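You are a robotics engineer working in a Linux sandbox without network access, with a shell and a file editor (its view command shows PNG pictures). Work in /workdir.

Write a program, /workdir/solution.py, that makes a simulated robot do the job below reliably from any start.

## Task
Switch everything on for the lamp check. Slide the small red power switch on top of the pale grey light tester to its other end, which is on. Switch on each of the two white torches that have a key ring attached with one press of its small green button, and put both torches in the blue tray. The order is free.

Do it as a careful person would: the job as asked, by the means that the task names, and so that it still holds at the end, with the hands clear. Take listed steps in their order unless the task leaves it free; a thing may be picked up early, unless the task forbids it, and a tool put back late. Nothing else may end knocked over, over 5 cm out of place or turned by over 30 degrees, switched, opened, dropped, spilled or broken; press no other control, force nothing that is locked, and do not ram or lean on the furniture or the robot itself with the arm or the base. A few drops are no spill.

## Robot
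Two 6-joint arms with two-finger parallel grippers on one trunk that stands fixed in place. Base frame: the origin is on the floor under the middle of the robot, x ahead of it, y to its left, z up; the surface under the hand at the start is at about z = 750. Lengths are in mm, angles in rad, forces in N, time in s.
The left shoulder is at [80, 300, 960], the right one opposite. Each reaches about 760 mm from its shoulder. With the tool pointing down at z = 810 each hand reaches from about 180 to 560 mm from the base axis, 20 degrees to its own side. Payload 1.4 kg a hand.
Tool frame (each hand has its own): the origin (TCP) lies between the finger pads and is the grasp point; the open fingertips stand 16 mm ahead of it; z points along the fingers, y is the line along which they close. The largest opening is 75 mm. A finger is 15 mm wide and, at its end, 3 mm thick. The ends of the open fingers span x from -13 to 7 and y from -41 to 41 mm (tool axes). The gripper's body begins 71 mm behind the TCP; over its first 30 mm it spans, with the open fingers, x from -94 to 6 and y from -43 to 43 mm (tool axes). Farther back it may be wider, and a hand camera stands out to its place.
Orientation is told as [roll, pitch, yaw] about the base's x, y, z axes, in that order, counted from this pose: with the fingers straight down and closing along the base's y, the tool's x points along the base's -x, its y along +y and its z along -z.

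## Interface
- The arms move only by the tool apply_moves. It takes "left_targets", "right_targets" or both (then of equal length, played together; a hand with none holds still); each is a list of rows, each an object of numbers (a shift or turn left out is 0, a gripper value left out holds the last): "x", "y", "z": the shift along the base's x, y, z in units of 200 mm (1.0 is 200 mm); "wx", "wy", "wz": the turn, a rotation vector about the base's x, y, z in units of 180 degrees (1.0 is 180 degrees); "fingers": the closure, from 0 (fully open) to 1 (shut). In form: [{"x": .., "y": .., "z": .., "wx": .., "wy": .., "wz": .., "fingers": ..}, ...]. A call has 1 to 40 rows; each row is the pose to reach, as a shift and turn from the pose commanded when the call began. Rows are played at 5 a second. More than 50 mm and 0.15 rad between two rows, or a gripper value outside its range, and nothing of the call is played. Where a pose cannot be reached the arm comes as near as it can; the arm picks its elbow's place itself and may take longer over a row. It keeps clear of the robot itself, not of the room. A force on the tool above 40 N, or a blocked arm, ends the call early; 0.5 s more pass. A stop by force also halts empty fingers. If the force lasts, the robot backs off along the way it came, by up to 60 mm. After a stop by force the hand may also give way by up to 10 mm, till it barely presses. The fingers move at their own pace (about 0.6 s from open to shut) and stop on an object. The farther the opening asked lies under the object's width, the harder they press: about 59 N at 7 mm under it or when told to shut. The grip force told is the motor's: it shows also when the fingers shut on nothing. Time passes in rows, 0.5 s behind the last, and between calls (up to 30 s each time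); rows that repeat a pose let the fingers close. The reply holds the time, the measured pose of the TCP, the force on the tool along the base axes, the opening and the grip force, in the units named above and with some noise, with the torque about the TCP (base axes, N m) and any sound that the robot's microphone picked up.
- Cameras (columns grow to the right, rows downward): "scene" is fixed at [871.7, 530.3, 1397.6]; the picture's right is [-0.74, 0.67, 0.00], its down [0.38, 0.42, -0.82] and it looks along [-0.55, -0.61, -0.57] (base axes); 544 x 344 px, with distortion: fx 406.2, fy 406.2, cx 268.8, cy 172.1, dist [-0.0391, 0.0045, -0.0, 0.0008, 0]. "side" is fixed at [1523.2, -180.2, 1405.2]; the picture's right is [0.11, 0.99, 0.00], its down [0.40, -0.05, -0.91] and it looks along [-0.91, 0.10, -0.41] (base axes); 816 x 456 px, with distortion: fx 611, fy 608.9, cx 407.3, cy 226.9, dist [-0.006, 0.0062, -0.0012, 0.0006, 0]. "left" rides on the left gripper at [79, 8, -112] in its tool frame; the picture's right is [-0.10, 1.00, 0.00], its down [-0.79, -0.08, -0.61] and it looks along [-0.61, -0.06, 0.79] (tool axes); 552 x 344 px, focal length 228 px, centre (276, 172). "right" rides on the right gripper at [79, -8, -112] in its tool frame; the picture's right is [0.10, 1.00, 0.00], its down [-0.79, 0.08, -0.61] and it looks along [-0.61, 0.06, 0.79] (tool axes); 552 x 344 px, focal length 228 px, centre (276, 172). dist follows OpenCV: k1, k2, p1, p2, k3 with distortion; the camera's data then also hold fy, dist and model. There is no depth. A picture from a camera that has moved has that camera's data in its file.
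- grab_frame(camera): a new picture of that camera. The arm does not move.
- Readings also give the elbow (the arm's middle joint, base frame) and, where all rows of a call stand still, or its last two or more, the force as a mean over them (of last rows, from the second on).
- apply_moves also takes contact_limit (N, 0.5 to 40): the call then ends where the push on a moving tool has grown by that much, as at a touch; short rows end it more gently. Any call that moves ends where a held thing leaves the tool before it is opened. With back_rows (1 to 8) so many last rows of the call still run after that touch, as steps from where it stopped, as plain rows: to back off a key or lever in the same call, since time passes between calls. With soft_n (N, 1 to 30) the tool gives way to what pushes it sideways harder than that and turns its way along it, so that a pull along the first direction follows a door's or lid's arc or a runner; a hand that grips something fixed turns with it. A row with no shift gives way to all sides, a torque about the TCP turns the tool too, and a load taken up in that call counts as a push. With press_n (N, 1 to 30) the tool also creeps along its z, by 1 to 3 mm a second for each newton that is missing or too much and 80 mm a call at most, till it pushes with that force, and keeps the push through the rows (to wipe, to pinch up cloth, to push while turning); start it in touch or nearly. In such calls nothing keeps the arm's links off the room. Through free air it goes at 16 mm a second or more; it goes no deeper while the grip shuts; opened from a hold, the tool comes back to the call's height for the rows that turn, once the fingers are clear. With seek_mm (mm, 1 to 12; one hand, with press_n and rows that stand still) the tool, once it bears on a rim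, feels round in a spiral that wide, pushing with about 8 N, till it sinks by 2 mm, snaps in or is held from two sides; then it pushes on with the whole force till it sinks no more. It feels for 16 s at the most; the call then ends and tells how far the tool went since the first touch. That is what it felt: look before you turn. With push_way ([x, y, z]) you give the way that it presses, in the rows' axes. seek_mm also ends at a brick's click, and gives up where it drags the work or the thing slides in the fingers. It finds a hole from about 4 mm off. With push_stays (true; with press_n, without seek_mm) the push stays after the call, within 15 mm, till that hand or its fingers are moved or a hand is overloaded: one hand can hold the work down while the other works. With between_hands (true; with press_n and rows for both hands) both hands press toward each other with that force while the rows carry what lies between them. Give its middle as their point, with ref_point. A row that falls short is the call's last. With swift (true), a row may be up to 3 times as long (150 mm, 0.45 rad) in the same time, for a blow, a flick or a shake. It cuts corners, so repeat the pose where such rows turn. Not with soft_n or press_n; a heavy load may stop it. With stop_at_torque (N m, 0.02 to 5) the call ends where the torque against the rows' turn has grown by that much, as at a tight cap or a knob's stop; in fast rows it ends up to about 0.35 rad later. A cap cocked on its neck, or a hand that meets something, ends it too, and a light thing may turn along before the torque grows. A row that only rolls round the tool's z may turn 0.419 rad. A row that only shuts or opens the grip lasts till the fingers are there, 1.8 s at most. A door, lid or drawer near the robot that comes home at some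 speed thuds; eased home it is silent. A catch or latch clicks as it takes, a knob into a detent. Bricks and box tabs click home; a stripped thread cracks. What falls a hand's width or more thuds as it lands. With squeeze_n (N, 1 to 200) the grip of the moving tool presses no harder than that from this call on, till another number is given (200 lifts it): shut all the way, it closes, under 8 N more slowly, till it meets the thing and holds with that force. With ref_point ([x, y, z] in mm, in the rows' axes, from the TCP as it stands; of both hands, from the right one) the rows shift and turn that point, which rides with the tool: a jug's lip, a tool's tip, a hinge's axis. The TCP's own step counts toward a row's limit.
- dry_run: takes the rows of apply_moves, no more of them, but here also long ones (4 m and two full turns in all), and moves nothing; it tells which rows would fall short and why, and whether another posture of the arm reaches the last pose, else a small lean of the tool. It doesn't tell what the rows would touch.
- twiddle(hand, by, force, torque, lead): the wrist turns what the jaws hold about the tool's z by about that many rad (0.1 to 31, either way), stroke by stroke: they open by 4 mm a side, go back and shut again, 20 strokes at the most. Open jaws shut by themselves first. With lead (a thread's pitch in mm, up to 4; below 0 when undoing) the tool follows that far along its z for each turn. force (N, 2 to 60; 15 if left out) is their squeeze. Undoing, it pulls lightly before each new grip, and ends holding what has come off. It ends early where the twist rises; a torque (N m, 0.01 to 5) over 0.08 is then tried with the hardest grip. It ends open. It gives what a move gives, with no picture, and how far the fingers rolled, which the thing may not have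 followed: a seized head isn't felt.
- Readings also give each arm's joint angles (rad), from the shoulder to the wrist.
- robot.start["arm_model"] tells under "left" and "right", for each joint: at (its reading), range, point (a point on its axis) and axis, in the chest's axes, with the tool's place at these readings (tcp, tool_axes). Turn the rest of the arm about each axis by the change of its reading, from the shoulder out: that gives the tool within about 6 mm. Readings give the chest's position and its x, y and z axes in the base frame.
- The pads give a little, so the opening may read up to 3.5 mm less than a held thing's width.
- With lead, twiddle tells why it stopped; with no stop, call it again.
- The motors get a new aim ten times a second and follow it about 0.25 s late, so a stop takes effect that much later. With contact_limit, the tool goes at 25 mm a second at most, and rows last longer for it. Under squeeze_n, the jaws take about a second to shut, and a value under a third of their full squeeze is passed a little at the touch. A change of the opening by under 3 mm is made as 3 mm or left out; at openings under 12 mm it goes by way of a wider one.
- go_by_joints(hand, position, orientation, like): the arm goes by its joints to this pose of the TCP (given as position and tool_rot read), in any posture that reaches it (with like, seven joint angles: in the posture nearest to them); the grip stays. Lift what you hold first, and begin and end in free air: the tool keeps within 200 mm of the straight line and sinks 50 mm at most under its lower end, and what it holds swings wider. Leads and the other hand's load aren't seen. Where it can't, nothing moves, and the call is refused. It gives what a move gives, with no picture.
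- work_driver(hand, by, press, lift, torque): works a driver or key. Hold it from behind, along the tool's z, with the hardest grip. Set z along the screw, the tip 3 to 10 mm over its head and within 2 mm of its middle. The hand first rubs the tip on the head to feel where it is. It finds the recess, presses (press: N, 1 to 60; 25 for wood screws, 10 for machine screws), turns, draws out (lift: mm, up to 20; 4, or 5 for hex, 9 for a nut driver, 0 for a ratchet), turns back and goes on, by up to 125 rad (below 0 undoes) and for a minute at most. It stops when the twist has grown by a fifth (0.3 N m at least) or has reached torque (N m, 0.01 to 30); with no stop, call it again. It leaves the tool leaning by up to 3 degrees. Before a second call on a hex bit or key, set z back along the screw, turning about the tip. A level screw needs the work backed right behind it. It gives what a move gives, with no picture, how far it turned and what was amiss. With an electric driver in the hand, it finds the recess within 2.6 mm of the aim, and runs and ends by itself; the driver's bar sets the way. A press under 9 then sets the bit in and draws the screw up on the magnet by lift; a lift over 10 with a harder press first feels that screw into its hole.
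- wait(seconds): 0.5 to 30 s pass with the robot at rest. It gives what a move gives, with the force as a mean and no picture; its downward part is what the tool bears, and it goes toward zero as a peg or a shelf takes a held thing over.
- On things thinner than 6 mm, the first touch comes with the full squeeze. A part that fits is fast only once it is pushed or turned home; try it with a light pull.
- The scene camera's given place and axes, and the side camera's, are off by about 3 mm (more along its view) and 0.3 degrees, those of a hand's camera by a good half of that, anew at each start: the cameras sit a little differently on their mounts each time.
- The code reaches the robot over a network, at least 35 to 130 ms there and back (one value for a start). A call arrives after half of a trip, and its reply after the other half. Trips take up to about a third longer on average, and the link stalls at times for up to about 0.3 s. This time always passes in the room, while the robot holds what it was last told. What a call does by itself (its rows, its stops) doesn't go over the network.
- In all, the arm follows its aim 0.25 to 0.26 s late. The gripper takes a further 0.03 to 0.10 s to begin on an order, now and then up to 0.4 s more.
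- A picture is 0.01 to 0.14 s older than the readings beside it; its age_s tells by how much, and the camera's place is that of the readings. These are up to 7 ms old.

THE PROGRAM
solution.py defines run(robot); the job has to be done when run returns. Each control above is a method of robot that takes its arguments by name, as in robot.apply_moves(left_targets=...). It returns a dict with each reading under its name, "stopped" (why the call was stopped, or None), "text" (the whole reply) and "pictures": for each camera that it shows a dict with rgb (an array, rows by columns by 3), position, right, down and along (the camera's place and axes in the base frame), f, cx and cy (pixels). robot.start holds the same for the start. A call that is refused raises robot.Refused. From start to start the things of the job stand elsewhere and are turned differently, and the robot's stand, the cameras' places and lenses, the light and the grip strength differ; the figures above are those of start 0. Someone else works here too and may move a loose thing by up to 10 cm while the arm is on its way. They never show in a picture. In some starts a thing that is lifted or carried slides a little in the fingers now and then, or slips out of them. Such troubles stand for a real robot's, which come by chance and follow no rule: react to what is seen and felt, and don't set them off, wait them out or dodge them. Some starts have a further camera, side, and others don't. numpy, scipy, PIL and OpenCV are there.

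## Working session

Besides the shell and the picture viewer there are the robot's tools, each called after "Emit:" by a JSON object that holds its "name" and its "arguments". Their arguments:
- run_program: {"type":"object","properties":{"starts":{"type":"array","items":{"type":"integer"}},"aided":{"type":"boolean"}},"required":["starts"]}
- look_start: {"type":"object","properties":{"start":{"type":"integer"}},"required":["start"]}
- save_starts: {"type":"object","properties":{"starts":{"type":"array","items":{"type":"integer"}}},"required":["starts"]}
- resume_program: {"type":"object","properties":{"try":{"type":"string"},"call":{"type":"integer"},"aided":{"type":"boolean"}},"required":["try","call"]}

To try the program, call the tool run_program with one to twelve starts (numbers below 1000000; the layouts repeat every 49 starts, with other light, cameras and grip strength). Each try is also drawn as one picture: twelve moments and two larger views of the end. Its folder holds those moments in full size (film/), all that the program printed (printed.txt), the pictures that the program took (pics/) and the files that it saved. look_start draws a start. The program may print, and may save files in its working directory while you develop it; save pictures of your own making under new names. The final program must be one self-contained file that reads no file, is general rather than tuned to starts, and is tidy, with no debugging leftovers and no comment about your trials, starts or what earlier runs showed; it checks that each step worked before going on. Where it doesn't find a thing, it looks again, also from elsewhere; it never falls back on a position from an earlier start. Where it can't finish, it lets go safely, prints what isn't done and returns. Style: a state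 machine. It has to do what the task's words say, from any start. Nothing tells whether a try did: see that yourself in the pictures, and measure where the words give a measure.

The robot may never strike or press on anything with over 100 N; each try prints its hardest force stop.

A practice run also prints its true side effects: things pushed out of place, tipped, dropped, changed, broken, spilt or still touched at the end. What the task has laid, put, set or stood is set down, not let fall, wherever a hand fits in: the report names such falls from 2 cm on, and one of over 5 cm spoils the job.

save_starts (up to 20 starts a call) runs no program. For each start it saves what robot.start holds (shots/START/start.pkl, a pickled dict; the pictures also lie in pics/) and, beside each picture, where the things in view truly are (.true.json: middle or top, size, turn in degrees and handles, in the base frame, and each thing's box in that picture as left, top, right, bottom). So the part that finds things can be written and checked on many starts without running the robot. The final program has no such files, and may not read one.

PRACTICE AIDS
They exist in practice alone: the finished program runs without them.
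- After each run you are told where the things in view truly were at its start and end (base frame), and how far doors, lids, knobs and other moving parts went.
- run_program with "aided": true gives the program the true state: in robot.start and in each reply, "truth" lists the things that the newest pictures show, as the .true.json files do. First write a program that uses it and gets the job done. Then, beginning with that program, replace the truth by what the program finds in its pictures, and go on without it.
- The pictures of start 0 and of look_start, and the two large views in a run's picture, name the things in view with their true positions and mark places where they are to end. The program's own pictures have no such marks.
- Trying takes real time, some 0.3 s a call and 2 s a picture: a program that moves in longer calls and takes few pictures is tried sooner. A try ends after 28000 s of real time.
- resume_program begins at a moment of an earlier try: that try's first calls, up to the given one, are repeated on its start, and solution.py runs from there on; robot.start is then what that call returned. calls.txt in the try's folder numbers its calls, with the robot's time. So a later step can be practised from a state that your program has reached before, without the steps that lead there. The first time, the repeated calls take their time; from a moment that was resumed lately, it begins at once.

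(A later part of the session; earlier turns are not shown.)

Emit:
{"name": "run_program", "arguments": {"starts": [301,305,312,321,327,333,338,346,359,364,378,390]}}

```text
start 301: the program ran to its end; ended at 461 s after 314 calls; force stops 0; side effects: none; picture: runs/047_start301/film.png
truly, at the start (base frame, mm): tester power slider middle [597.0, 221.0, 817.0], slid to 0.0 (shut 0.0, open 10.0); torch middle [508.0, 78.0, 762.0], turned 166.0 degrees; blue parts tray middle [563.0, -257.0, 770.0], turned -84.0 degrees; torch middle [639.0, -42.0, 762.0], turned -56.0 degrees; light tester middle [540.0, 250.0, 781.0], turned -90.0 degrees; press lever middle [689.0, 512.0, 1002.0], turned to -0.0 degrees (shut 0.0, open 100.0); press ram middle [740.0, 470.0, 910.0], slid to -0.0 (shut 0.0, open 52.0); mating upper half middle [720.0, 138.0, 757.0], turned 41.0 degrees; microfibre cloth middle [448.0, -663.0, 753.0], its own corners [[556.0, -765.0, 753.0], [551.0, -561.0, 753.0], [345.0, -565.0, 753.0], [350.0, -769.0, 754.0]], 100% lying open; index card middle [660.0, -570.0, 751.0], turned 90.0 degrees; lower shell middle [735.0, 99.0, 757.0], turned 71.0 degrees; hair tie middle [817.0, -362.0, 811.0], turned 90.0 degrees; screw jar middle [610.0, 660.0, 780.0], turned 90.0 degrees; tuck box lid middle [820.0, -370.0, 804.0], turned to -0.0 degrees (shut 0.0, open 150.0); steel parts dish middle [450.0, 720.0, 767.0], turned 90.0 degrees; tuck box middle [817.0, -370.0, 777.0], turned 90.0 degrees
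truly, at the end (base frame, mm): tester power slider middle [607.0, 221.0, 817.0], slid to 10.0 (shut 0.0, open 10.0); torch middle [527.0, -261.0, 766.0], turned -174.0 degrees; blue parts tray middle [563.0, -257.0, 770.0], turned -84.0 degrees; torch middle [605.0, -258.0, 766.0], turned -128.0 degrees; light tester middle [540.0, 250.0, 781.0], turned -90.0 degrees; press lever middle [689.0, 512.0, 1002.0], turned to -0.0 degrees (shut 0.0, open 100.0); press ram middle [740.0, 470.0, 910.0], slid to -0.0 (shut 0.0, open 52.0); mating upper half middle [720.0, 138.0, 757.0], turned 41.0 degrees; microfibre cloth middle [448.0, -663.0, 753.0], its own corners [[556.0, -765.0, 753.0], [551.0, -561.0, 753.0], [345.0, -565.0, 753.0], [350.0, -769.0, 754.0]], 100% lying open; index card middle [660.0, -570.0, 751.0], turned 90.0 degrees; lower shell middle [735.0, 99.0, 757.0], turned 71.0 degrees; hair tie middle [817.0, -362.0, 811.0], turned 90.0 degrees; screw jar middle [610.0, 660.0, 780.0], turned 90.0 degrees; tuck box lid middle [820.0, -370.0, 804.0], turned to -0.0 degrees (shut 0.0, open 150.0); tuck box middle [817.0, -370.0, 777.0], turned 90.0 degrees; steel parts dish middle [450.0, 720.0, 767.0], turned 90.0 degrees
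truly, parts that move: tester power slider slides from 0 (shut) to 10 (open) mm: 0 at the start, 0 to 10 on the way, 10 at the end; press lever turns from 0 (shut) to 100 (open) degrees: -0 at the start, -0 to -0 on the way, -0 at the end; press ram slides from 0 (shut) to 52 (open) mm: -0 at the start, -0 to -0 on the way, -0 at the end; tuck box lid turns from 0 (shut) to 150 (open) degrees: -0 at the start, -0 to -0 on the way, -0 at the end; torch button slides from 0 (shut) to 1 (open) mm: -0 at the start, -0 to -0 on the way, -0 at the end
Trouble: the tray is not where it was
Done.

start 305: the program ran to its end; ended at 386 s after 259 calls; force stops 0; side effects: none; picture: runs/047_start305/film.png
truly, at the start (base frame, mm): tester power slider middle [597.0, 171.0, 817.0], slid to 0.0 (shut 0.0, open 10.0); torch middle [529.0, 45.0, 762.0], turned -134.0 degrees; blue parts tray middle [479.0, -300.0, 770.0], turned 118.0 degrees; torch middle [627.0, 108.0, 762.0], turned -1.0 degrees; light tester middle [540.0, 200.0, 781.0], turned -90.0 degrees; press lever middle [689.0, 462.0, 1002.0], turned to -0.0 degrees (shut 0.0, open 100.0); press ram middle [740.0, 420.0, 910.0], slid to -0.0 (shut 0.0, open 52.0); screw jar middle [610.0, 610.0, 780.0], turned 90.0 degrees; steel parts dish middle [450.0, 670.0, 767.0], turned 90.0 degrees; mating upper half middle [720.0, 88.0, 757.0], turned 41.0 degrees; torch middle [690.0, 570.0, 762.0], turned 159.0 degrees; light module middle [731.0, -70.0, 755.0], turned -96.0 degrees; index card middle [660.0, -620.0, 751.0], turned 90.0 degrees; hair tie middle [817.0, -412.0, 811.0], turned 90.0 degrees; microfibre cloth middle [448.0, -713.0, 753.0], its own corners [[556.0, -815.0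, 753.0], [551.0, -611.0, 753.0], [345.0, -615.0, 753.0], [350.0, -819.0, 754.0]], 100% lying open; light module middle [770.0, -109.0, 755.0], turned -80.0 degrees
truly, at the end (base frame, mm): tester power slider middle [607.0, 171.0, 817.0], slid to 10.0 (shut 0.0, open 10.0); torch middle [451.0, -315.0, 766.0], turned 117.0 degrees; blue parts tray middle [479.0, -300.0, 770.0], turned 118.0 degrees; torch middle [511.0, -283.0, 766.0], turned 29.0 degrees; light tester middle [540.0, 200.0, 781.0], turned -90.0 degrees; press lever middle [689.0, 462.0, 1002.0], turned to -0.0 degrees (shut 0.0, open 100.0); press ram middle [740.0, 420.0, 910.0], slid to -0.0 (shut 0.0, open 52.0); screw jar middle [610.0, 610.0, 780.0], turned 90.0 degrees; steel parts dish middle [450.0, 670.0, 767.0], turned 90.0 degrees; mating upper half middle [720.0, 88.0, 757.0], turned 41.0 degrees; torch middle [690.0, 570.0, 762.0], turned 159.0 degrees; light module middle [731.0, -70.0, 755.0], turned -96.0 degrees; hair tie middle [817.0, -412.0, 811.0], turned 90.0 degrees; index card middle [660.0, -620.0, 751.0], turned 90.0 degrees; lower shell middle [735.0, 49.0, 757.0], turned 71.0 degrees; light module middle [770.0, -109.0, 755.0], turned -80.0 degrees
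truly, parts that move: tester power slider slides from 0 (shut) to 10 (open) mm: 0 at the start, 0 to 10 on the way, 10 at the end; press lever turns from 0 (shut) to 100 (open) degrees: -0 at the start, -0 to -0 on the way, -0 at the end; press ram slides from 0 (shut) to 52 (open) mm: -0 at the start, -0 to -0 on the way, -0 at the end; tuck box lid turns from 0 (shut) to 150 (open) degrees: -0 at the start, -0 to -0 on the way, -0 at the end; torch button slides from 0 (shut) to 1 (open) mm: -0 at the start, -0 to 0.8 on the way, -0 at the end
Done.

start 312: the program ran to its end; ended at 359 s after 239 calls; force stops 0; side effects: none; picture: runs/047_start312/film.png
truly, at the start (base frame, mm): tester power slider middle [597.0, 171.0, 817.0], slid to 0.0 (shut 0.0, open 10.0); torch middle [526.0, 92.0, 762.0], turned 157.0 degrees; blue parts tray middle [434.0, -260.0, 770.0], turned 151.0 degrees; torch middle [598.0, -45.0, 762.0], turned 52.0 degrees; light tester middle [540.0, 200.0, 781.0], turned -90.0 degrees; press lever middle [689.0, 462.0, 1002.0], turned to -0.0 degrees (shut 0.0, open 100.0); press ram middle [740.0, 420.0, 910.0], slid to -0.0 (shut 0.0, open 52.0); screw jar middle [610.0, 610.0, 780.0], turned 90.0 degrees; steel parts dish middle [450.0, 670.0, 767.0], turned 90.0 degrees; mating upper half middle [720.0, 88.0, 757.0], turned 41.0 degrees; torch middle [690.0, 570.0, 762.0], turned 159.0 degrees; light module middle [731.0, -70.0, 755.0], turned -96.0 degrees; microfibre cloth middle [448.0, -713.0, 753.0], its own corners [[556.0, -815.0, 753.0], [551.0, -611.0, 753.0], [345.0, -615.0, 753.0], [350.0, -819.0, 754.0]], 100% lying open; index card middle [660.0, -620.0, 751.0], turned 90.0 degrees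; hair tie middle [817.0, -412.0, 811.0], turned 90.0 degrees; lower shell middle [735.0, 49.0, 757.0], turned 71.0 degrees
truly, at the end (base frame, mm): tester power slider middle [607.0, 171.0, 817.0], slid to 10.0 (shut 0.0, open 10.0); torch middle [435.0, -303.0, 766.0], turned -89.0 degrees; blue parts tray middle [434.0, -260.0, 770.0], turned 151.0 degrees; torch middle [434.0, -221.0, 766.0], turned 91.0 degrees; light tester middle [540.0, 200.0, 781.0], turned -90.0 degrees; press lever middle [689.0, 462.0, 1002.0], turned to -0.0 degrees (shut 0.0, open 100.0); press ram middle [740.0, 420.0, 910.0], slid to -0.0 (shut 0.0, open 52.0); steel parts dish middle [450.0, 670.0, 767.0], turned 90.0 degrees; mating upper half middle [720.0, 88.0, 757.0], turned 41.0 degrees; torch middle [690.0, 570.0, 762.0], turned 159.0 degrees; light module middle [731.0, -70.0, 755.0], turned -96.0 degrees; microfibre cloth middle [448.0, -713.0, 753.0], its own corners [[556.0, -815.0, 753.0], [551.0, -611.0, 753.0], [345.0, -615.0, 753.0], [350.0, -819.0, 754.0]], 100% lying open; index card middle [660.0, -620.0, 751.0], turned 90.0 degrees; lower shell middle [735.0, 49.0, 757.0], turned 71.0 degrees; hair tie middle [817.0, -412.0, 811.0], turned 90.0 degrees; light module middle [770.0, -109.0, 755.0], turned -80.0 degrees
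truly, parts that move: tester power slider slides from 0 (shut) to 10 (open) mm: 0 at the start, 0 to 10 on the way, 10 at the end; press lever turns from 0 (shut) to 100 (open) degrees: -0 at the start, -0 to -0 on the way, -0 at the end; press ram slides from 0 (shut) to 52 (open) mm: -0 at the start, -0 to -0 on the way, -0 at the end; torch button slides from 0 (shut) to 1 (open) mm: -0 at the start, -0 to -0 on the way, -0 at the end; tuck box lid turns from 0 (shut) to 150 (open) degrees: -0 at the start, -0 to -0 on the way, -0 at the end
Done.

start 321: the program ran to its end; ended at 351 s after 234 calls; force stops 0; side effects: none; picture: runs/047_start321/film.png
truly, at the start (base frame, mm): tester power slider middle [372.0, 260.0, 817.0], slid to 0.0 (shut 0.0, open 10.0); torch button middle [326.0, 85.0, 764.0], slid to -0.0 (shut 0.0, open 1.0); torch middle [337.0, 80.0, 762.0], turned -146.0 degrees; blue parts tray middle [588.0, -218.0, 770.0], turned -68.0 degrees; torch middle [433.0, 201.0, 762.0], turned 59.0 degrees; light tester middle [311.0, 240.0, 781.0], turned -45.0 degrees; mating upper half middle [518.0, 288.0, 757.0], turned 86.0 degrees; lower shell middle [556.0, 271.0, 757.0], turned 116.0 degrees; mating upper half middle [576.0, 342.0, 755.0], turned -154.0 degrees; mating upper half middle [592.0, 299.0, 757.0], turned -121.0 degrees; mating upper half middle [606.0, 363.0, 775.0], turned 164.0 degrees; light module middle [598.0, 228.0, 757.0], turned -86.0 degrees; screwdriver direction slider middle [529.0, 485.0, 787.0], slid to 0.0 (shut 0.0, open 7.0); cordless screwdriver middle [539.0, 478.0, 770.0], turned -102.0 degrees; press ram middle [297.0, 537.0, 910.0], slid to -0.0 (shut 0.0, open 52.0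); mating upper half middle [621.0, 286.0, 759.0], turned 157.0 degrees
truly, at the end (base frame, mm): tester power slider middle [379.0, 267.0, 817.0], slid to 10.0 (shut 0.0, open 10.0); torch middle [555.0, -230.0, 766.0], turned -143.0 degrees; blue parts tray middle [587.0, -219.0, 770.0], turned -68.0 degrees; torch button middle [636.0, -235.0, 773.0], slid to -0.0 (shut 0.0, open 1.0); torch middle [633.0, -224.0, 768.0], turned -23.0 degrees; light tester middle [311.0, 240.0, 781.0], turned -45.0 degrees; mating upper half middle [518.0, 288.0, 757.0], turned 86.0 degrees; lower shell middle [556.0, 271.0, 757.0], turned 116.0 degrees; mating upper half middle [576.0, 342.0, 755.0], turned -154.0 degrees; mating upper half middle [592.0, 299.0, 757.0], turned -121.0 degrees; mating upper half middle [606.0, 363.0, 775.0], turned 164.0 degrees; light module middle [598.0, 228.0, 757.0], turned -86.0 degrees; cordless screwdriver middle [539.0, 478.0, 770.0], turned -102.0 degrees; mating upper half middle [621.0, 286.0, 759.0], turned 157.0 degrees; screw basket middle [538.0, 478.0, 770.0], turned 135.0 degrees; press ram middle [297.0, 537.0, 910.0], slid to -0.0 (shut 0.0, open 52.0)
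truly, parts that move: tester power slider slides from 0 (shut) to 10 (open) mm: 0 at the start, 0 to 10 on the way, 10 at the end; torch button slides from 0 (shut) to 1 (open) mm: -0 at the start, -0 to -0 on the way, -0 at the end; screwdriver direction slider slides from 0 (shut) to 7 (open) mm: 0 at the start, 0 to 0 on the way, 0 at the end; press ram slides from 0 (shut) to 52 (open) mm: -0 at the start, -0 to -0 on the way, -0 at the end
Done.

start 327: the program ran to its end; ended at 316 s after 220 calls; force stops 0; side effects: none; picture: runs/047_start327/film.png
truly, at the start (base frame, mm): tester power slider middle [497.0, 271.0, 817.0], slid to 0.0 (shut 0.0, open 10.0); torch middle [443.0, 1.0, 762.0], turned -37.0 degrees; blue parts tray middle [290.0, -161.0, 770.0], turned 90.0 degrees; torch middle [559.0, -32.0, 762.0], turned -24.0 degrees; light tester middle [440.0, 300.0, 781.0], turned -90.0 degrees; mating upper half middle [620.0, 188.0, 757.0], turned 41.0 degrees; index card middle [560.0, -520.0, 751.0], turned 90.0 degrees; lower shell middle [635.0, 149.0, 757.0], turned 71.0 degrees; hair tie middle [717.0, -312.0, 811.0], turned 90.0 degrees; press ram middle [640.0, 520.0, 910.0], slid to -0.0 (shut 0.0, open 52.0); tuck box lid middle [720.0, -320.0, 804.0], turned to -0.0 degrees (shut 0.0, open 150.0); microfibre cloth middle [348.0, -613.0, 753.0], its own corners [[456.0, -715.0, 753.0], [451.0, -511.0, 753.0], [245.0, -515.0, 753.0], [250.0, -719.0, 754.0]], 100% lying open; light module middle [634.0, 89.0, 757.0], turned -131.0 degrees; tuck box middle [717.0, -320.0, 777.0], turned 90.0 degrees; press lever middle [589.0, 562.0, 1002.0], turned to -0.0 degrees (shut 0.0, open 100.0); mating upper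 half middle [699.0, 185.0, 755.0], turned 161.0 degrees
truly, at the end (base frame, mm): tester power slider middle [507.0, 271.0, 817.0], slid to 10.0 (shut 0.0, open 10.0); torch button middle [316.0, -171.0, 768.0], slid to -0.0 (shut 0.0, open 1.0); torch middle [324.0, -162.0, 766.0], turned -74.0 degrees; blue parts tray middle [290.0, -161.0, 770.0], turned 89.0 degrees; torch middle [253.0, -184.0, 766.0], turned -137.0 degrees; light tester middle [440.0, 300.0, 781.0], turned -90.0 degrees; mating upper half middle [620.0, 188.0, 757.0], turned 41.0 degrees; index card middle [560.0, -520.0, 751.0], turned 90.0 degrees; lower shell middle [635.0, 149.0, 757.0], turned 71.0 degrees; press ram middle [640.0, 520.0, 910.0], slid to -0.0 (shut 0.0, open 52.0); hair tie middle [717.0, -312.0, 811.0], turned 90.0 degrees; tuck box lid middle [720.0, -320.0, 804.0], turned to -0.0 degrees (shut 0.0, open 150.0); light module middle [634.0, 89.0, 757.0], turned -131.0 degrees; microfibre cloth middle [348.0, -613.0, 753.0], its own corners [[456.0, -715.0, 753.0], [451.0, -511.0, 753.0], [245.0, -515.0, 753.0], [250.0, -719.0, 754.0]], 100% lying open; press lever middle [589.0, 562.0, 1002.0], turned to -0.0 degrees (shut 0.0, open 100.0); mating upper half middle [699.0, 185.0, 755.0], turned 161.0 degrees
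truly, parts that move: tester power slider slides from 0 (shut) to 10 (open) mm: 0 at the start, 0 to 10 on the way, 10 at the end; press ram slides from 0 (shut) to 52 (open) mm: -0 at the start, -0 to -0 on the way, -0 at the end; tuck box lid turns from 0 (shut) to 150 (open) degrees: -0 at the start, -0 to -0 on the way, -0 at the end; press lever turns from 0 (shut) to 100 (open) degrees: -0 at the start, -0 to -0 on the way, -0 at the end; torch button slides from 0 (shut) to 1 (open) mm: -0 at the start, -0 to -0 on the way, -0 at the end; screwdriver direction slider slides from 0 (shut) to 7 (open) mm: 0 at the start, 0 to 0 on the way, 0 at the end
Done.

start 333: the program ran to its end; ended at 321 s after 221 calls; force stops 0; side effects: none; picture: runs/047_start333/film.png
truly, at the start (base frame, mm): tester power slider middle [547.0, 171.0, 817.0], slid to 0.0 (shut 0.0, open 10.0); torch middle [453.0, -15.0, 762.0], turned -137.0 degrees; blue parts tray middle [428.0, -315.0, 770.0], turned 130.0 degrees; torch middle [577.0, 87.0, 762.0], turned 8.0 degrees; light tester middle [490.0, 200.0, 781.0], turned -90.0 degrees; press lever middle [639.0, 462.0, 1002.0], turned to -0.0 degrees (shut 0.0, open 100.0); press ram middle [690.0, 420.0, 910.0], slid to -0.0 (shut 0.0, open 52.0); screw jar middle [560.0, 610.0, 780.0], turned 90.0 degrees; mating upper half middle [670.0, 88.0, 757.0], turned 41.0 degrees; torch middle [640.0, 570.0, 762.0], turned 159.0 degrees; hair tie middle [767.0, -412.0, 811.0], turned 90.0 degrees; steel parts dish middle [400.0, 670.0, 767.0], turned 90.0 degrees; light module middle [681.0, -70.0, 755.0], turned -96.0 degrees; tuck box lid middle [770.0, -420.0, 804.0], turned to -0.0 degrees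 (shut 0.0, open 150.0); light module middle [720.0, -109.0, 755.0], turned -80.0 degrees; index card middle [610.0, -620.0, 751.0], turned 90.0 degrees
truly, at the end (base frame, mm): tester power slider middle [557.0, 171.0, 817.0], slid to 10.0 (shut 0.0, open 10.0); torch middle [456.0, -292.0, 767.0], turned 100.0 degrees; blue parts tray middle [428.0, -315.0, 770.0], turned 130.0 degrees; torch middle [398.0, -336.0, 767.0], turned -79.0 degrees; light tester middle [490.0, 200.0, 781.0], turned -90.0 degrees; press lever middle [639.0, 462.0, 1002.0], turned to -0.0 degrees (shut 0.0, open 100.0); press ram middle [690.0, 420.0, 910.0], slid to -0.0 (shut 0.0, open 52.0); mating upper half middle [670.0, 88.0, 757.0], turned 41.0 degrees; torch middle [640.0, 570.0, 762.0], turned 159.0 degrees; hair tie middle [767.0, -412.0, 811.0], turned 90.0 degrees; steel parts dish middle [400.0, 670.0, 767.0], turned 90.0 degrees; light module middle [681.0, -70.0, 755.0], turned -96.0 degrees; tuck box lid middle [770.0, -420.0, 804.0], turned to -0.0 degrees (shut 0.0, open 150.0); lower shell middle [685.0, 49.0, 757.0], turned 71.0 degrees; light module middle [720.0, -109.0, 755.0], turned -80.0 degrees; index card middle [610.0, -620.0, 751.0], turned 90.0 degrees
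truly, parts that move: tester power slider slides from 0 (shut) to 10 (open) mm: 0 at the start, 0 to 10 on the way, 10 at the end; press lever turns from 0 (shut) to 100 (open) degrees: -0 at the start, -0 to -0 on the way, -0 at the end; press ram slides from 0 (shut) to 52 (open) mm: -0 at the start, -0 to -0 on the way, -0 at the end; tuck box lid turns from 0 (shut) to 150 (open) degrees: -0 at the start, -0 to -0 on the way, -0 at the end; torch button slides from 0 (shut) to 1 (open) mm: -0 at the start, -0 to -0 on the way, -0 at the end
Done.

start 338: the program ran to its end; ended at 349 s after 230 calls; force stops 0; side effects: none; picture: runs/047_start338/film.png
truly, at the start (base frame, mm): tester power slider middle [195.0, 508.0, 817.0], slid to 0.0 (shut 0.0, open 10.0); torch middle [239.0, 329.0, 762.0], turned -152.0 degrees; blue parts tray middle [378.0, 52.0, 770.0], turned -139.0 degrees; torch middle [384.0, 400.0, 762.0], turned 140.0 degrees; light tester middle [134.0, 488.0, 781.0], turned -45.0 degrees; press ram middle [120.0, 785.0, 910.0], slid to -0.0 (shut 0.0, open 52.0); mating upper half middle [341.0, 536.0, 757.0], turned 86.0 degrees; cordless screwdriver middle [362.0, 726.0, 770.0], turned -102.0 degrees; screw basket middle [361.0, 725.0, 770.0], turned 135.0 degrees; screwdriver run key middle [378.0, 727.0, 787.0], slid to -0.0 (shut 0.0, open 2.0); press lever middle [55.0, 779.0, 1002.0], turned to -0.0 degrees (shut 0.0, open 100.0); mating upper half middle [399.0, 590.0, 755.0], turned -154.0 degrees; lower shell middle [379.0, 519.0, 757.0], turned 116.0 degrees; mating upper half middle [429.0, 610.0, 775.0], turned 164.0 degrees; mating upper half middle [415.0, 547.0, 757.0], turned -121.0 degrees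; lower shell middle [443.0, 633.0, 771.0], turned -160.0 degrees
truly, at the end (base frame, mm): tester power slider middle [202.0, 515.0, 817.0], slid to 10.0 (shut 0.0, open 10.0); torch middle [374.0, 93.0, 766.0], turned 85.0 degrees; blue parts tray middle [378.0, 52.0, 770.0], turned -139.0 degrees; torch middle [400.0, 28.0, 766.0], turned -140.0 degrees; light tester middle [134.0, 488.0, 781.0], turned -45.0 degrees; press ram middle [120.0, 785.0, 910.0], slid to -0.0 (shut 0.0, open 52.0); mating upper half middle [341.0, 536.0, 757.0], turned 86.0 degrees; cordless screwdriver middle [362.0, 726.0, 770.0], turned -102.0 degrees; screw basket middle [361.0, 725.0, 770.0], turned 135.0 degrees; screwdriver run key middle [378.0, 727.0, 787.0], slid to -0.0 (shut 0.0, open 2.0); press lever middle [55.0, 779.0, 1002.0], turned to -0.0 degrees (shut 0.0, open 100.0); mating upper half middle [399.0, 590.0, 755.0], turned -154.0 degrees; lower shell middle [379.0, 519.0, 757.0], turned 116.0 degrees; mating upper half middle [429.0, 610.0, 775.0], turned 164.0 degrees; mating upper half middle [415.0, 547.0, 757.0], turned -121.0 degrees; lower shell middle [443.0, 633.0, 771.0], turned -160.0 degrees
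truly, parts that move: tester power slider slides from 0 (shut) to 10 (open) mm: 0 at the start, 0 to 10 on the way, 10 at the end; press ram slides from 0 (shut) to 52 (open) mm: -0 at the start, -0 to -0 on the way, -0 at the end; screwdriver run key slides from 0 (shut) to 2 (open) mm: -0 at the start, -0 to -0 on the way, -0 at the end; press lever turns from 0 (shut) to 100 (open) degrees: -0 at the start, -0 to -0 on the way, -0 at the end; tuck box lid turns from 0 (shut) to 150 (open) degrees: -0 at the start, -0 to -0 on the way, -0 at the end; torch button slides from 0 (shut) to 1 (open) mm: -0 at the start, -0 to -0 on the way, -0 at the end
Done.

start 346: the program ran to its end; ended at 346 s after 234 calls; force stops 0; side effects: none; picture: runs/047_start346/film.png
truly, at the start (base frame, mm): tester power slider middle [547.0, 271.0, 817.0], slid to 0.0 (shut 0.0, open 10.0); torch middle [465.0, 28.0, 762.0], turned -134.0 degrees; blue parts tray middle [498.0, -249.0, 770.0], turned 102.0 degrees; torch middle [588.0, 14.0, 762.0], turned -130.0 degrees; light tester middle [490.0, 300.0, 781.0], turned -90.0 degrees; mating upper half middle [670.0, 188.0, 757.0], turned 41.0 degrees; index card middle [610.0, -520.0, 751.0], turned 90.0 degrees; microfibre cloth middle [398.0, -613.0, 753.0], its own corners [[506.0, -715.0, 753.0], [501.0, -511.0, 753.0], [295.0, -515.0, 753.0], [300.0, -719.0, 754.0]], 100% lying open; lower shell middle [685.0, 149.0, 757.0], turned 71.0 degrees; press ram middle [690.0, 520.0, 910.0], slid to -0.0 (shut 0.0, open 52.0); hair tie middle [767.0, -312.0, 811.0], turned 90.0 degrees; press lever middle [639.0, 562.0, 1002.0], turned to -0.0 degrees (shut 0.0, open 100.0); light module middle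 [684.0, 89.0, 757.0], turned -131.0 degrees; tuck box lid middle [770.0, -320.0, 804.0], turned to -0.0 degrees (shut 0.0, open 150.0); tuck box middle [767.0, -320.0, 777.0], turned 90.0 degrees; mating upper half middle [730.0, 143.0, 757.0], turned -166.0 degrees
truly, at the end (base frame, mm): tester power slider middle [557.0, 271.0, 817.0], slid to 10.0 (shut 0.0, open 10.0); torch middle [462.0, -255.0, 767.0], turned 102.0 degrees; blue parts tray middle [498.0, -249.0, 770.0], turned 102.0 degrees; torch middle [536.0, -244.0, 766.0], turned -169.0 degrees; light tester middle [490.0, 300.0, 781.0], turned -90.0 degrees; mating upper half middle [670.0, 188.0, 757.0], turned 41.0 degrees; index card middle [610.0, -520.0, 751.0], turned 90.0 degrees; microfibre cloth middle [398.0, -613.0, 753.0], its own corners [[506.0, -715.0, 753.0], [501.0, -511.0, 753.0], [295.0, -515.0, 753.0], [300.0, -719.0, 754.0]], 100% lying open; lower shell middle [685.0, 149.0, 757.0], turned 71.0 degrees; press ram middle [690.0, 520.0, 910.0], slid to -0.0 (shut 0.0, open 52.0); light module middle [684.0, 89.0, 757.0], turned -131.0 degrees; hair tie middle [767.0, -312.0, 811.0], turned 90.0 degrees; press lever middle [639.0, 562.0, 1002.0], turned to -0.0 degrees (shut 0.0, open 100.0); tuck box lid middle [770.0, -320.0, 804.0], turned to -0.0 degrees (shut 0.0, open 150.0); mating upper half middle [730.0, 143.0, 757.0], turned -166.0 degrees; mating upper half middle [749.0, 185.0, 755.0], turned 161.0 degrees
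truly, parts that move: tester power slider slides from 0 (shut) to 10 (open) mm: 0 at the start, 0 to 10 on the way, 10 at the end; press ram slides from 0 (shut) to 52 (open) mm: -0 at the start, -0 to -0 on the way, -0 at the end; press lever turns from 0 (shut) to 100 (open) degrees: -0 at the start, -0 to -0 on the way, -0 at the end; tuck box lid turns from 0 (shut) to 150 (open) degrees: -0 at the start, -0 to -0 on the way, -0 at the end; screwdriver direction slider slides from 0 (shut) to 7 (open) mm: 0 at the start, 0 to 0 on the way, 0 at the end; torch button slides from 0 (shut) to 1 (open) mm: -0 at the start, -0 to 0.7 on the way, -0 at the end
Done.

start 359: the program ran to its end; ended at 396 s after 264 calls; force stops 0; side effects: none; picture: runs/047_start359/film.png
truly, at the start (base frame, mm): tester power slider middle [547.0, 221.0, 817.0], slid to 0.0 (shut 0.0, open 10.0); torch middle [529.0, 4.0, 762.0], turned -91.0 degrees; blue parts tray middle [403.0, -192.0, 770.0], turned -38.0 degrees; torch middle [594.0, -140.0, 762.0], turned -172.0 degrees; light tester middle [490.0, 250.0, 781.0], turned -90.0 degrees; press ram middle [690.0, 470.0, 910.0], slid to -0.0 (shut 0.0, open 52.0); press lever middle [639.0, 512.0, 1002.0], turned to -0.0 degrees (shut 0.0, open 100.0); mating upper half middle [670.0, 138.0, 757.0], turned 41.0 degrees; index card middle [610.0, -570.0, 751.0], turned 90.0 degrees; lower shell middle [685.0, 99.0, 757.0], turned 71.0 degrees; hair tie middle [767.0, -362.0, 811.0], turned 90.0 degrees; microfibre cloth middle [398.0, -663.0, 753.0], its own corners [[506.0, -765.0, 753.0], [501.0, -561.0, 753.0], [295.0, -565.0, 753.0], [300.0, -769.0, 754.0]], 100% lying open; tuck box lid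 middle [770.0, -370.0, 804.0], turned to -0.0 degrees (shut 0.0, open 150.0); tuck box middle [767.0, -370.0, 777.0], turned 90.0 degrees; light module middle [684.0, 39.0, 757.0], turned -131.0 degrees; screw jar middle [560.0, 660.0, 780.0], turned 90.0 degrees
truly, at the end (base frame, mm): tester power slider middle [557.0, 221.0, 817.0], slid to 9.9 (shut 0.0, open 10.0); torch middle [411.0, -259.0, 766.0], turned 98.0 degrees; blue parts tray middle [390.0, -289.0, 770.0], turned -38.0 degrees; torch middle [349.0, -308.0, 768.0], turned -157.0 degrees; light tester middle [490.0, 250.0, 781.0], turned -90.0 degrees; press ram middle [690.0, 470.0, 910.0], slid to -0.0 (shut 0.0, open 52.0); press lever middle [639.0, 512.0, 1002.0], turned to -0.0 degrees (shut 0.0, open 100.0); mating upper half middle [670.0, 138.0, 757.0], turned 41.0 degrees; lower shell middle [685.0, 99.0, 757.0], turned 71.0 degrees; index card middle [610.0, -570.0, 751.0], turned 90.0 degrees; hair tie middle [767.0, -362.0, 811.0], turned 90.0 degrees; microfibre cloth middle [398.0, -663.0, 753.0], its own corners [[506.0, -765.0, 753.0], [501.0, -561.0, 753.0], [295.0, -565.0, 753.0], [300.0, -769.0, 754.0]], 100% lying open; tuck box lid middle [770.0, -370.0, 804.0], turned to -0.0 degrees (shut 0.0, open 150.0); tuck box middle [767.0, -370.0, 777.0], turned 90.0 degrees; screw jar middle [560.0, 660.0, 780.0], turned 90.0 degrees; mating upper half middle [749.0, 135.0, 755.0], turned 161.0 degrees
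truly, parts that move: tester power slider slides from 0 (shut) to 10 (open) mm: 0 at the start, 0 to 10 on the way, 9.9 at the end; press ram slides from 0 (shut) to 52 (open) mm: -0 at the start, -0 to -0 on the way, -0 at the end; press lever turns from 0 (shut) to 100 (open) degrees: -0 at the start, -0 to -0 on the way, -0 at the end; tuck box lid turns from 0 (shut) to 150 (open) degrees: -0 at the start, -0 to -0 on the way, -0 at the end; screwdriver direction slider slides from 0 (shut) to 7 (open) mm: 0 at the start, 0 to 0 on the way, 0 at the end; torch button slides from 0 (shut) to 1 (open) mm: -0 at the start, -0 to -0 on the way, -0 at the end
Done.

start 364: the program ran to its end; ended at 320 s after 216 calls; force stops 0; side effects: none; picture: runs/047_start364/film.png
truly, at the start (base frame, mm): tester power slider middle [597.0, 271.0, 817.0], slid to 0.0 (shut 0.0, open 10.0); torch middle [508.0, 104.0, 762.0], turned -79.0 degrees; blue parts tray middle [418.0, -97.0, 770.0], turned 170.0 degrees; torch middle [649.0, 215.0, 762.0], turned 64.0 degrees; light tester middle [540.0, 300.0, 781.0], turned -90.0 degrees; microfibre cloth middle [448.0, -613.0, 753.0], its own corners [[556.0, -715.0, 753.0], [551.0, -511.0, 753.0], [345.0, -515.0, 753.0], [350.0, -719.0, 754.0]], 100% lying open; mating upper half middle [720.0, 188.0, 757.0], turned 41.0 degrees; index card middle [660.0, -520.0, 751.0], turned 90.0 degrees; lower shell middle [735.0, 149.0, 757.0], turned 71.0 degrees; press ram middle [740.0, 520.0, 910.0], slid to -0.0 (shut 0.0, open 52.0); press lever middle [689.0, 562.0, 1002.0], turned to -0.0 degrees (shut 0.0, open 100.0); light module middle [734.0, 89.0, 757.0], turned -131.0 degrees; hair tie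 middle [817.0, -312.0, 811.0], turned 90.0 degrees; tuck box lid middle [820.0, -320.0, 804.0], turned to -0.0 degrees (shut 0.0, open 150.0); mating upper half middle [780.0, 143.0, 757.0], turned -166.0 degrees; tuck box middle [817.0, -320.0, 777.0], turned 90.0 degrees
truly, at the end (base frame, mm): tester power slider middle [607.0, 271.0, 817.0], slid to 10.0 (shut 0.0, open 10.0); torch middle [422.0, -135.0, 766.0], turned -72.0 degrees; blue parts tray middle [427.0, -98.0, 770.0], turned 170.0 degrees; torch middle [448.0, -69.0, 766.0], turned 78.0 degrees; light tester middle [540.0, 300.0, 781.0], turned -90.0 degrees; microfibre cloth middle [448.0, -613.0, 753.0], its own corners [[556.0, -715.0, 753.0], [551.0, -511.0, 753.0], [345.0, -515.0, 753.0], [350.0, -719.0, 754.0]], 100% lying open; mating upper half middle [720.0, 188.0, 757.0], turned 41.0 degrees; index card middle [660.0, -520.0, 751.0], turned 90.0 degrees; lower shell middle [735.0, 149.0, 757.0], turned 71.0 degrees; press ram middle [740.0, 520.0, 910.0], slid to -0.0 (shut 0.0, open 52.0); press lever middle [689.0, 562.0, 1002.0], turned to -0.0 degrees (shut 0.0, open 100.0); light module middle [734.0, 89.0, 757.0], turned -131.0 degrees; hair tie middle [817.0, -312.0, 811.0], turned 90.0 degrees; mating upper half middle [780.0, 143.0, 757.0], turned -166.0 degrees; tuck box lid middle [820.0, -320.0, 804.0], turned to -0.0 degrees (shut 0.0, open 150.0); mating upper half middle [799.0, 185.0, 755.0], turned 161.0 degrees
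truly, parts that move: tester power slider slides from 0 (shut) to 10 (open) mm: 0 at the start, 0 to 10 on the way, 10 at the end; press ram slides from 0 (shut) to 52 (open) mm: -0 at the start, -0 to -0 on the way, -0 at the end; press lever turns from 0 (shut) to 100 (open) degrees: -0 at the start, -0 to -0 on the way, -0 at the end; tuck box lid turns from 0 (shut) to 150 (open) degrees: -0 at the start, -0 to -0 on the way, -0 at the end; torch button slides from 0 (shut) to 1 (open) mm: -0 at the start, -0 to -0 on the way, -0 at the end
Done.

start 378: the program ran to its end; ended at 373 s after 246 calls; force stops 0; side effects: none; picture: runs/047_start378/film.png
truly, at the start (base frame, mm): tester power slider middle [547.0, 221.0, 817.0], slid to 0.0 (shut 0.0, open 10.0); torch middle [457.0, 0.0, 762.0], turned -179.0 degrees; blue parts tray middle [442.0, -129.0, 770.0], turned -162.0 degrees; torch middle [621.0, 120.0, 762.0], turned -146.0 degrees; light tester middle [490.0, 250.0, 781.0], turned -90.0 degrees; press ram middle [690.0, 470.0, 910.0], slid to -0.0 (shut 0.0, open 52.0); press lever middle [639.0, 512.0, 1002.0], turned to -0.0 degrees (shut 0.0, open 100.0); mating upper half middle [674.0, 137.0, 757.0], turned 44.0 degrees; index card middle [610.0, -570.0, 751.0], turned 90.0 degrees; lower shell middle [685.0, 99.0, 757.0], turned 67.0 degrees; hair tie middle [767.0, -362.0, 811.0], turned 90.0 degrees; microfibre cloth middle [398.0, -663.0, 753.0], its own corners [[506.0, -765.0, 753.0], [501.0, -561.0, 753.0], [295.0, -565.0, 753.0], [300.0, -769.0, 754.0]], 100% lying open; tuck box lid middle [770.0, -370.0, 804.0], turned to -0.0 degrees (shut 0.0, open 150.0); tuck box middle [767.0, -370.0, 777.0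], turned 90.0 degrees; light module middle [684.0, 39.0, 757.0], turned -131.0 degrees; mating upper half middle [749.0, 135.0, 755.0], turned 161.0 degrees
truly, at the end (base frame, mm): tester power slider middle [557.0, 221.0, 817.0], slid to 10.0 (shut 0.0, open 10.0); torch middle [453.0, -165.0, 767.0], turned -132.0 degrees; blue parts tray middle [442.0, -129.0, 770.0], turned -162.0 degrees; torch button middle [438.0, -85.0, 767.0], slid to -0.0 (shut 0.0, open 1.0); torch middle [430.0, -95.0, 766.0], turned 108.0 degrees; light tester middle [490.0, 250.0, 781.0], turned -90.0 degrees; press ram middle [690.0, 470.0, 910.0], slid to -0.0 (shut 0.0, open 52.0); mating upper half middle [675.0, 137.0, 757.0], turned 45.0 degrees; press lever middle [639.0, 512.0, 1002.0], turned to -0.0 degrees (shut 0.0, open 100.0); index card middle [610.0, -570.0, 751.0], turned 90.0 degrees; lower shell middle [685.0, 99.0, 757.0], turned 67.0 degrees; hair tie middle [767.0, -362.0, 811.0], turned 90.0 degrees; tuck box lid middle [770.0, -370.0, 804.0], turned to -0.0 degrees (shut 0.0, open 150.0); microfibre cloth middle [398.0, -663.0, 753.0], its own corners [[506.0, -765.0, 753.0], [501.0, -561.0, 753.0], [295.0, -565.0, 753.0], [300.0, -769.0, 754.0]], 100% lying open; tuck box middle [767.0, -370.0, 777.0], turned 90.0 degrees; light module middle [684.0, 39.0, 757.0], turned -131.0 degrees
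truly, parts that move: tester power slider slides from 0 (shut) to 10 (open) mm: 0 at the start, 0 to 10 on the way, 10 at the end; press ram slides from 0 (shut) to 52 (open) mm: -0 at the start, -0 to -0 on the way, -0 at the end; press lever turns from 0 (shut) to 100 (open) degrees: -0 at the start, -0 to -0 on the way, -0 at the end; tuck box lid turns from 0 (shut) to 150 (open) degrees: -0 at the start, -0 to -0 on the way, -0 at the end; torch button slides from 0 (shut) to 1 (open) mm: -0 at the start, -0 to 0.7 on the way, -0 at the end
Done.

start 390: the program ran to its end; ended at 353 s after 241 calls; force stops 0; side effects: none; picture: runs/047_start390/film.png
truly, at the start (base frame, mm): tester power slider middle [547.0, 221.0, 817.0], slid to 0.0 (shut 0.0, open 10.0); torch middle [479.0, 0.0, 762.0], turned -37.0 degrees; blue parts tray middle [431.0, -231.0, 770.0], turned -44.0 degrees; torch middle [544.0, 60.0, 762.0], turned -129.0 degrees; light tester middle [490.0, 250.0, 781.0], turned -90.0 degrees; press ram middle [690.0, 470.0, 910.0], slid to -0.0 (shut 0.0, open 52.0); press lever middle [639.0, 512.0, 1002.0], turned to -0.0 degrees (shut 0.0, open 100.0); mating upper half middle [670.0, 138.0, 757.0], turned 41.0 degrees; index card middle [610.0, -570.0, 751.0], turned 90.0 degrees; hair tie middle [767.0, -362.0, 811.0], turned 90.0 degrees; lower shell middle [685.0, 99.0, 757.0], turned 71.0 degrees; microfibre cloth middle [398.0, -663.0, 753.0], its own corners [[506.0, -765.0, 753.0], [501.0, -561.0, 753.0], [295.0, -565.0, 753.0], [300.0, -769.0, 754.0]], 100% lying open; tuck box lid middle [770.0, -370.0, 804.0], turned to -0.0 degrees (shut 0.0, open 150.0); tuck box middle [767.0, -370.0, 777.0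], turned 90.0 degrees; screw jar middle [560.0, 660.0, 780.0], turned 90.0 degrees; light module middle [684.0, 39.0, 757.0], turned -131.0 degrees
truly, at the end (base frame, mm): tester power slider middle [557.0, 221.0, 817.0], slid to 10.0 (shut 0.0, open 10.0); torch middle [411.0, -256.0, 766.0], turned -76.0 degrees; blue parts tray middle [431.0, -231.0, 770.0], turned -44.0 degrees; torch middle [456.0, -204.0, 766.0], turned 121.0 degrees; light tester middle [490.0, 250.0, 781.0], turned -90.0 degrees; press ram middle [690.0, 470.0, 910.0], slid to -0.0 (shut 0.0, open 52.0); press lever middle [639.0, 512.0, 1002.0], turned to -0.0 degrees (shut 0.0, open 100.0); mating upper half middle [670.0, 138.0, 757.0], turned 41.0 degrees; lower shell middle [685.0, 99.0, 757.0], turned 71.0 degrees; index card middle [610.0, -570.0, 751.0], turned 90.0 degrees; hair tie middle [767.0, -362.0, 811.0], turned 90.0 degrees; tuck box lid middle [770.0, -370.0, 804.0], turned to -0.0 degrees (shut 0.0, open 150.0); microfibre cloth middle [398.0, -663.0, 753.0], its own corners [[506.0, -765.0, 753.0], [501.0, -561.0, 753.0], [295.0, -565.0, 753.0], [300.0, -769.0, 754.0]], 100% lying open; tuck box middle [767.0, -370.0, 777.0], turned 90.0 degrees; screw jar middle [560.0, 660.0, 780.0], turned 90.0 degrees; mating upper half middle [749.0, 135.0, 755.0], turned 161.0 degrees
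truly, parts that move: tester power slider slides from 0 (shut) to 10 (open) mm: 0 at the start, 0 to 10 on the way, 10 at the end; press ram slides from 0 (shut) to 52 (open) mm: -0 at the start, -0 to -0 on the way, -0 at the end; press lever turns from 0 (shut) to 100 (open) degrees: -0 at the start, -0 to -0 on the way, -0 at the end; tuck box lid turns from 0 (shut) to 150 (open) degrees: -0 at the start, -0 to -0 on the way, -0 at the end; screwdriver direction slider slides from 0 (shut) to 7 (open) mm: 0 at the start, 0 to 0 on the way, 0 at the end; torch button slides from 0 (shut) to 1 (open) mm: -0 at the start, -0 to 0.7 on the way, -0 at the end
Done.
```

View /workdir/runs/047_start301/film.png

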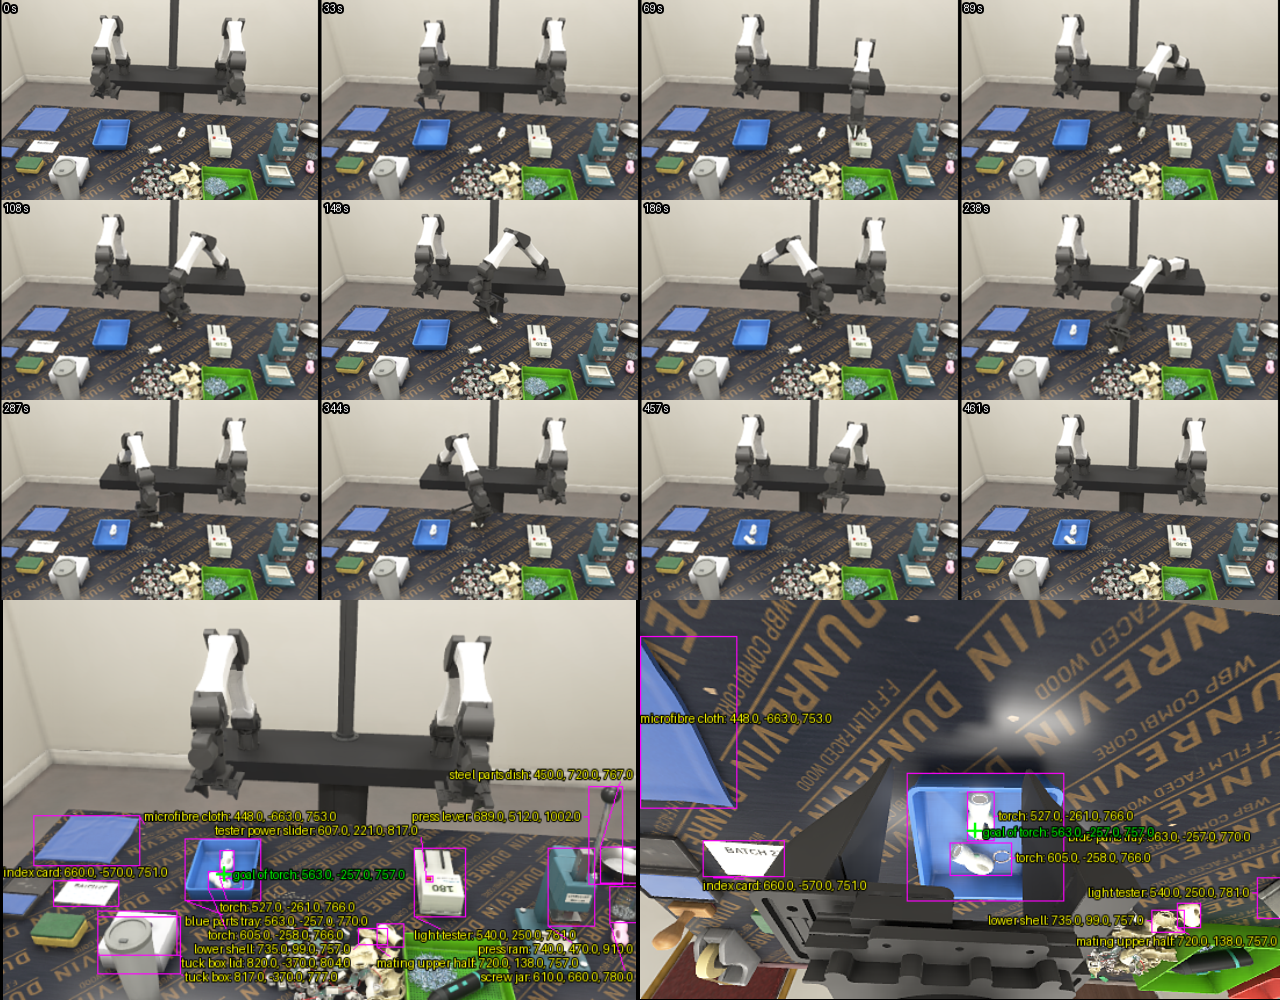

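```bash
cd /workdir && ls runs/047_start301 runs/047_start301/film; ls runs/047_start301/pics | wc -l; head -20 runs/047_start301/calls.txt; grep -i -c click runs/047_start*/calls.txt; cat tools/lit.py
```

```text
runs/047_start301:
calls.txt
film
film.png
pics
printed.txt
solution.py

runs/047_start301/film:
00_0s.png
01_33s.png
02_69s.png
03_89s.png
04_108s.png
05_148s.png
06_186s.png
07_238s.png
08_287s.png
09_344s.png
10_457s.png
11_461s.png
190
1 12.3 s go_by_joints
2 15.4 s apply_moves
3 15.5 s grab_frame
4 18.7 s apply_moves
5 18.8 s grab_frame
6 22.5 s apply_moves
7 23.2 s go_by_joints
8 26.2 s apply_moves
9 26.3 s grab_frame
10 29.5 s apply_moves
11 29.6 s grab_frame
12 32.6 s apply_moves
13 32.7 s grab_frame
14 35.7 s apply_moves
15 35.8 s grab_frame
16 35.9 s grab_frame
17 45.6 s go_by_joints
18 48.8 s apply_moves
19 48.8 s grab_frame
20 50.8 s apply_moves
runs/047_start301/calls.txt:0
runs/047_start305/calls.txt:0
runs/047_start312/calls.txt:0
runs/047_start321/calls.txt:0
runs/047_start327/calls.txt:0
runs/047_start333/calls.txt:0
runs/047_start338/calls.txt:0
runs/047_start346/calls.txt:0
runs/047_start359/calls.txt:0
runs/047_start364/calls.txt:0
runs/047_start378/calls.txt:0
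runs/047_start390/calls.txt:0
import sys,glob,re
for d in sorted(glob.glob(f'/workdir/runs/{sys.argv[1]}_start*')):
    T=open(d+'/dbg.txt').read().split('\n'); out=[]; state=''; last=None; pend=False; tray=False
    for l in T:
        m=re.match(r'\[\d+\] (\w+)',l)
        if m: state=m.group(1)
        g=re.search(r'glow ([\d.]+)',l)
        if 'heard' in l: out.append('<'+l.split('heard: ')[1].strip("']")+'@'+state+'>')
        if l.startswith('Trouble'): out.append('!'+l[9:50])
        if 'pressed' in l: out.append(f'P{last}->'); pend=True
        if l.startswith('   to '): tray='754' in l
        if l.startswith('   tray (') :
            out.append('t')
        if g:
            last=g.group(1)
            if pend: out[-1]+=last; pend=False
            if state=='set_down' and tray: out.append('T'+last)
    print(d.split('start')[-1],' '.join(out))
```

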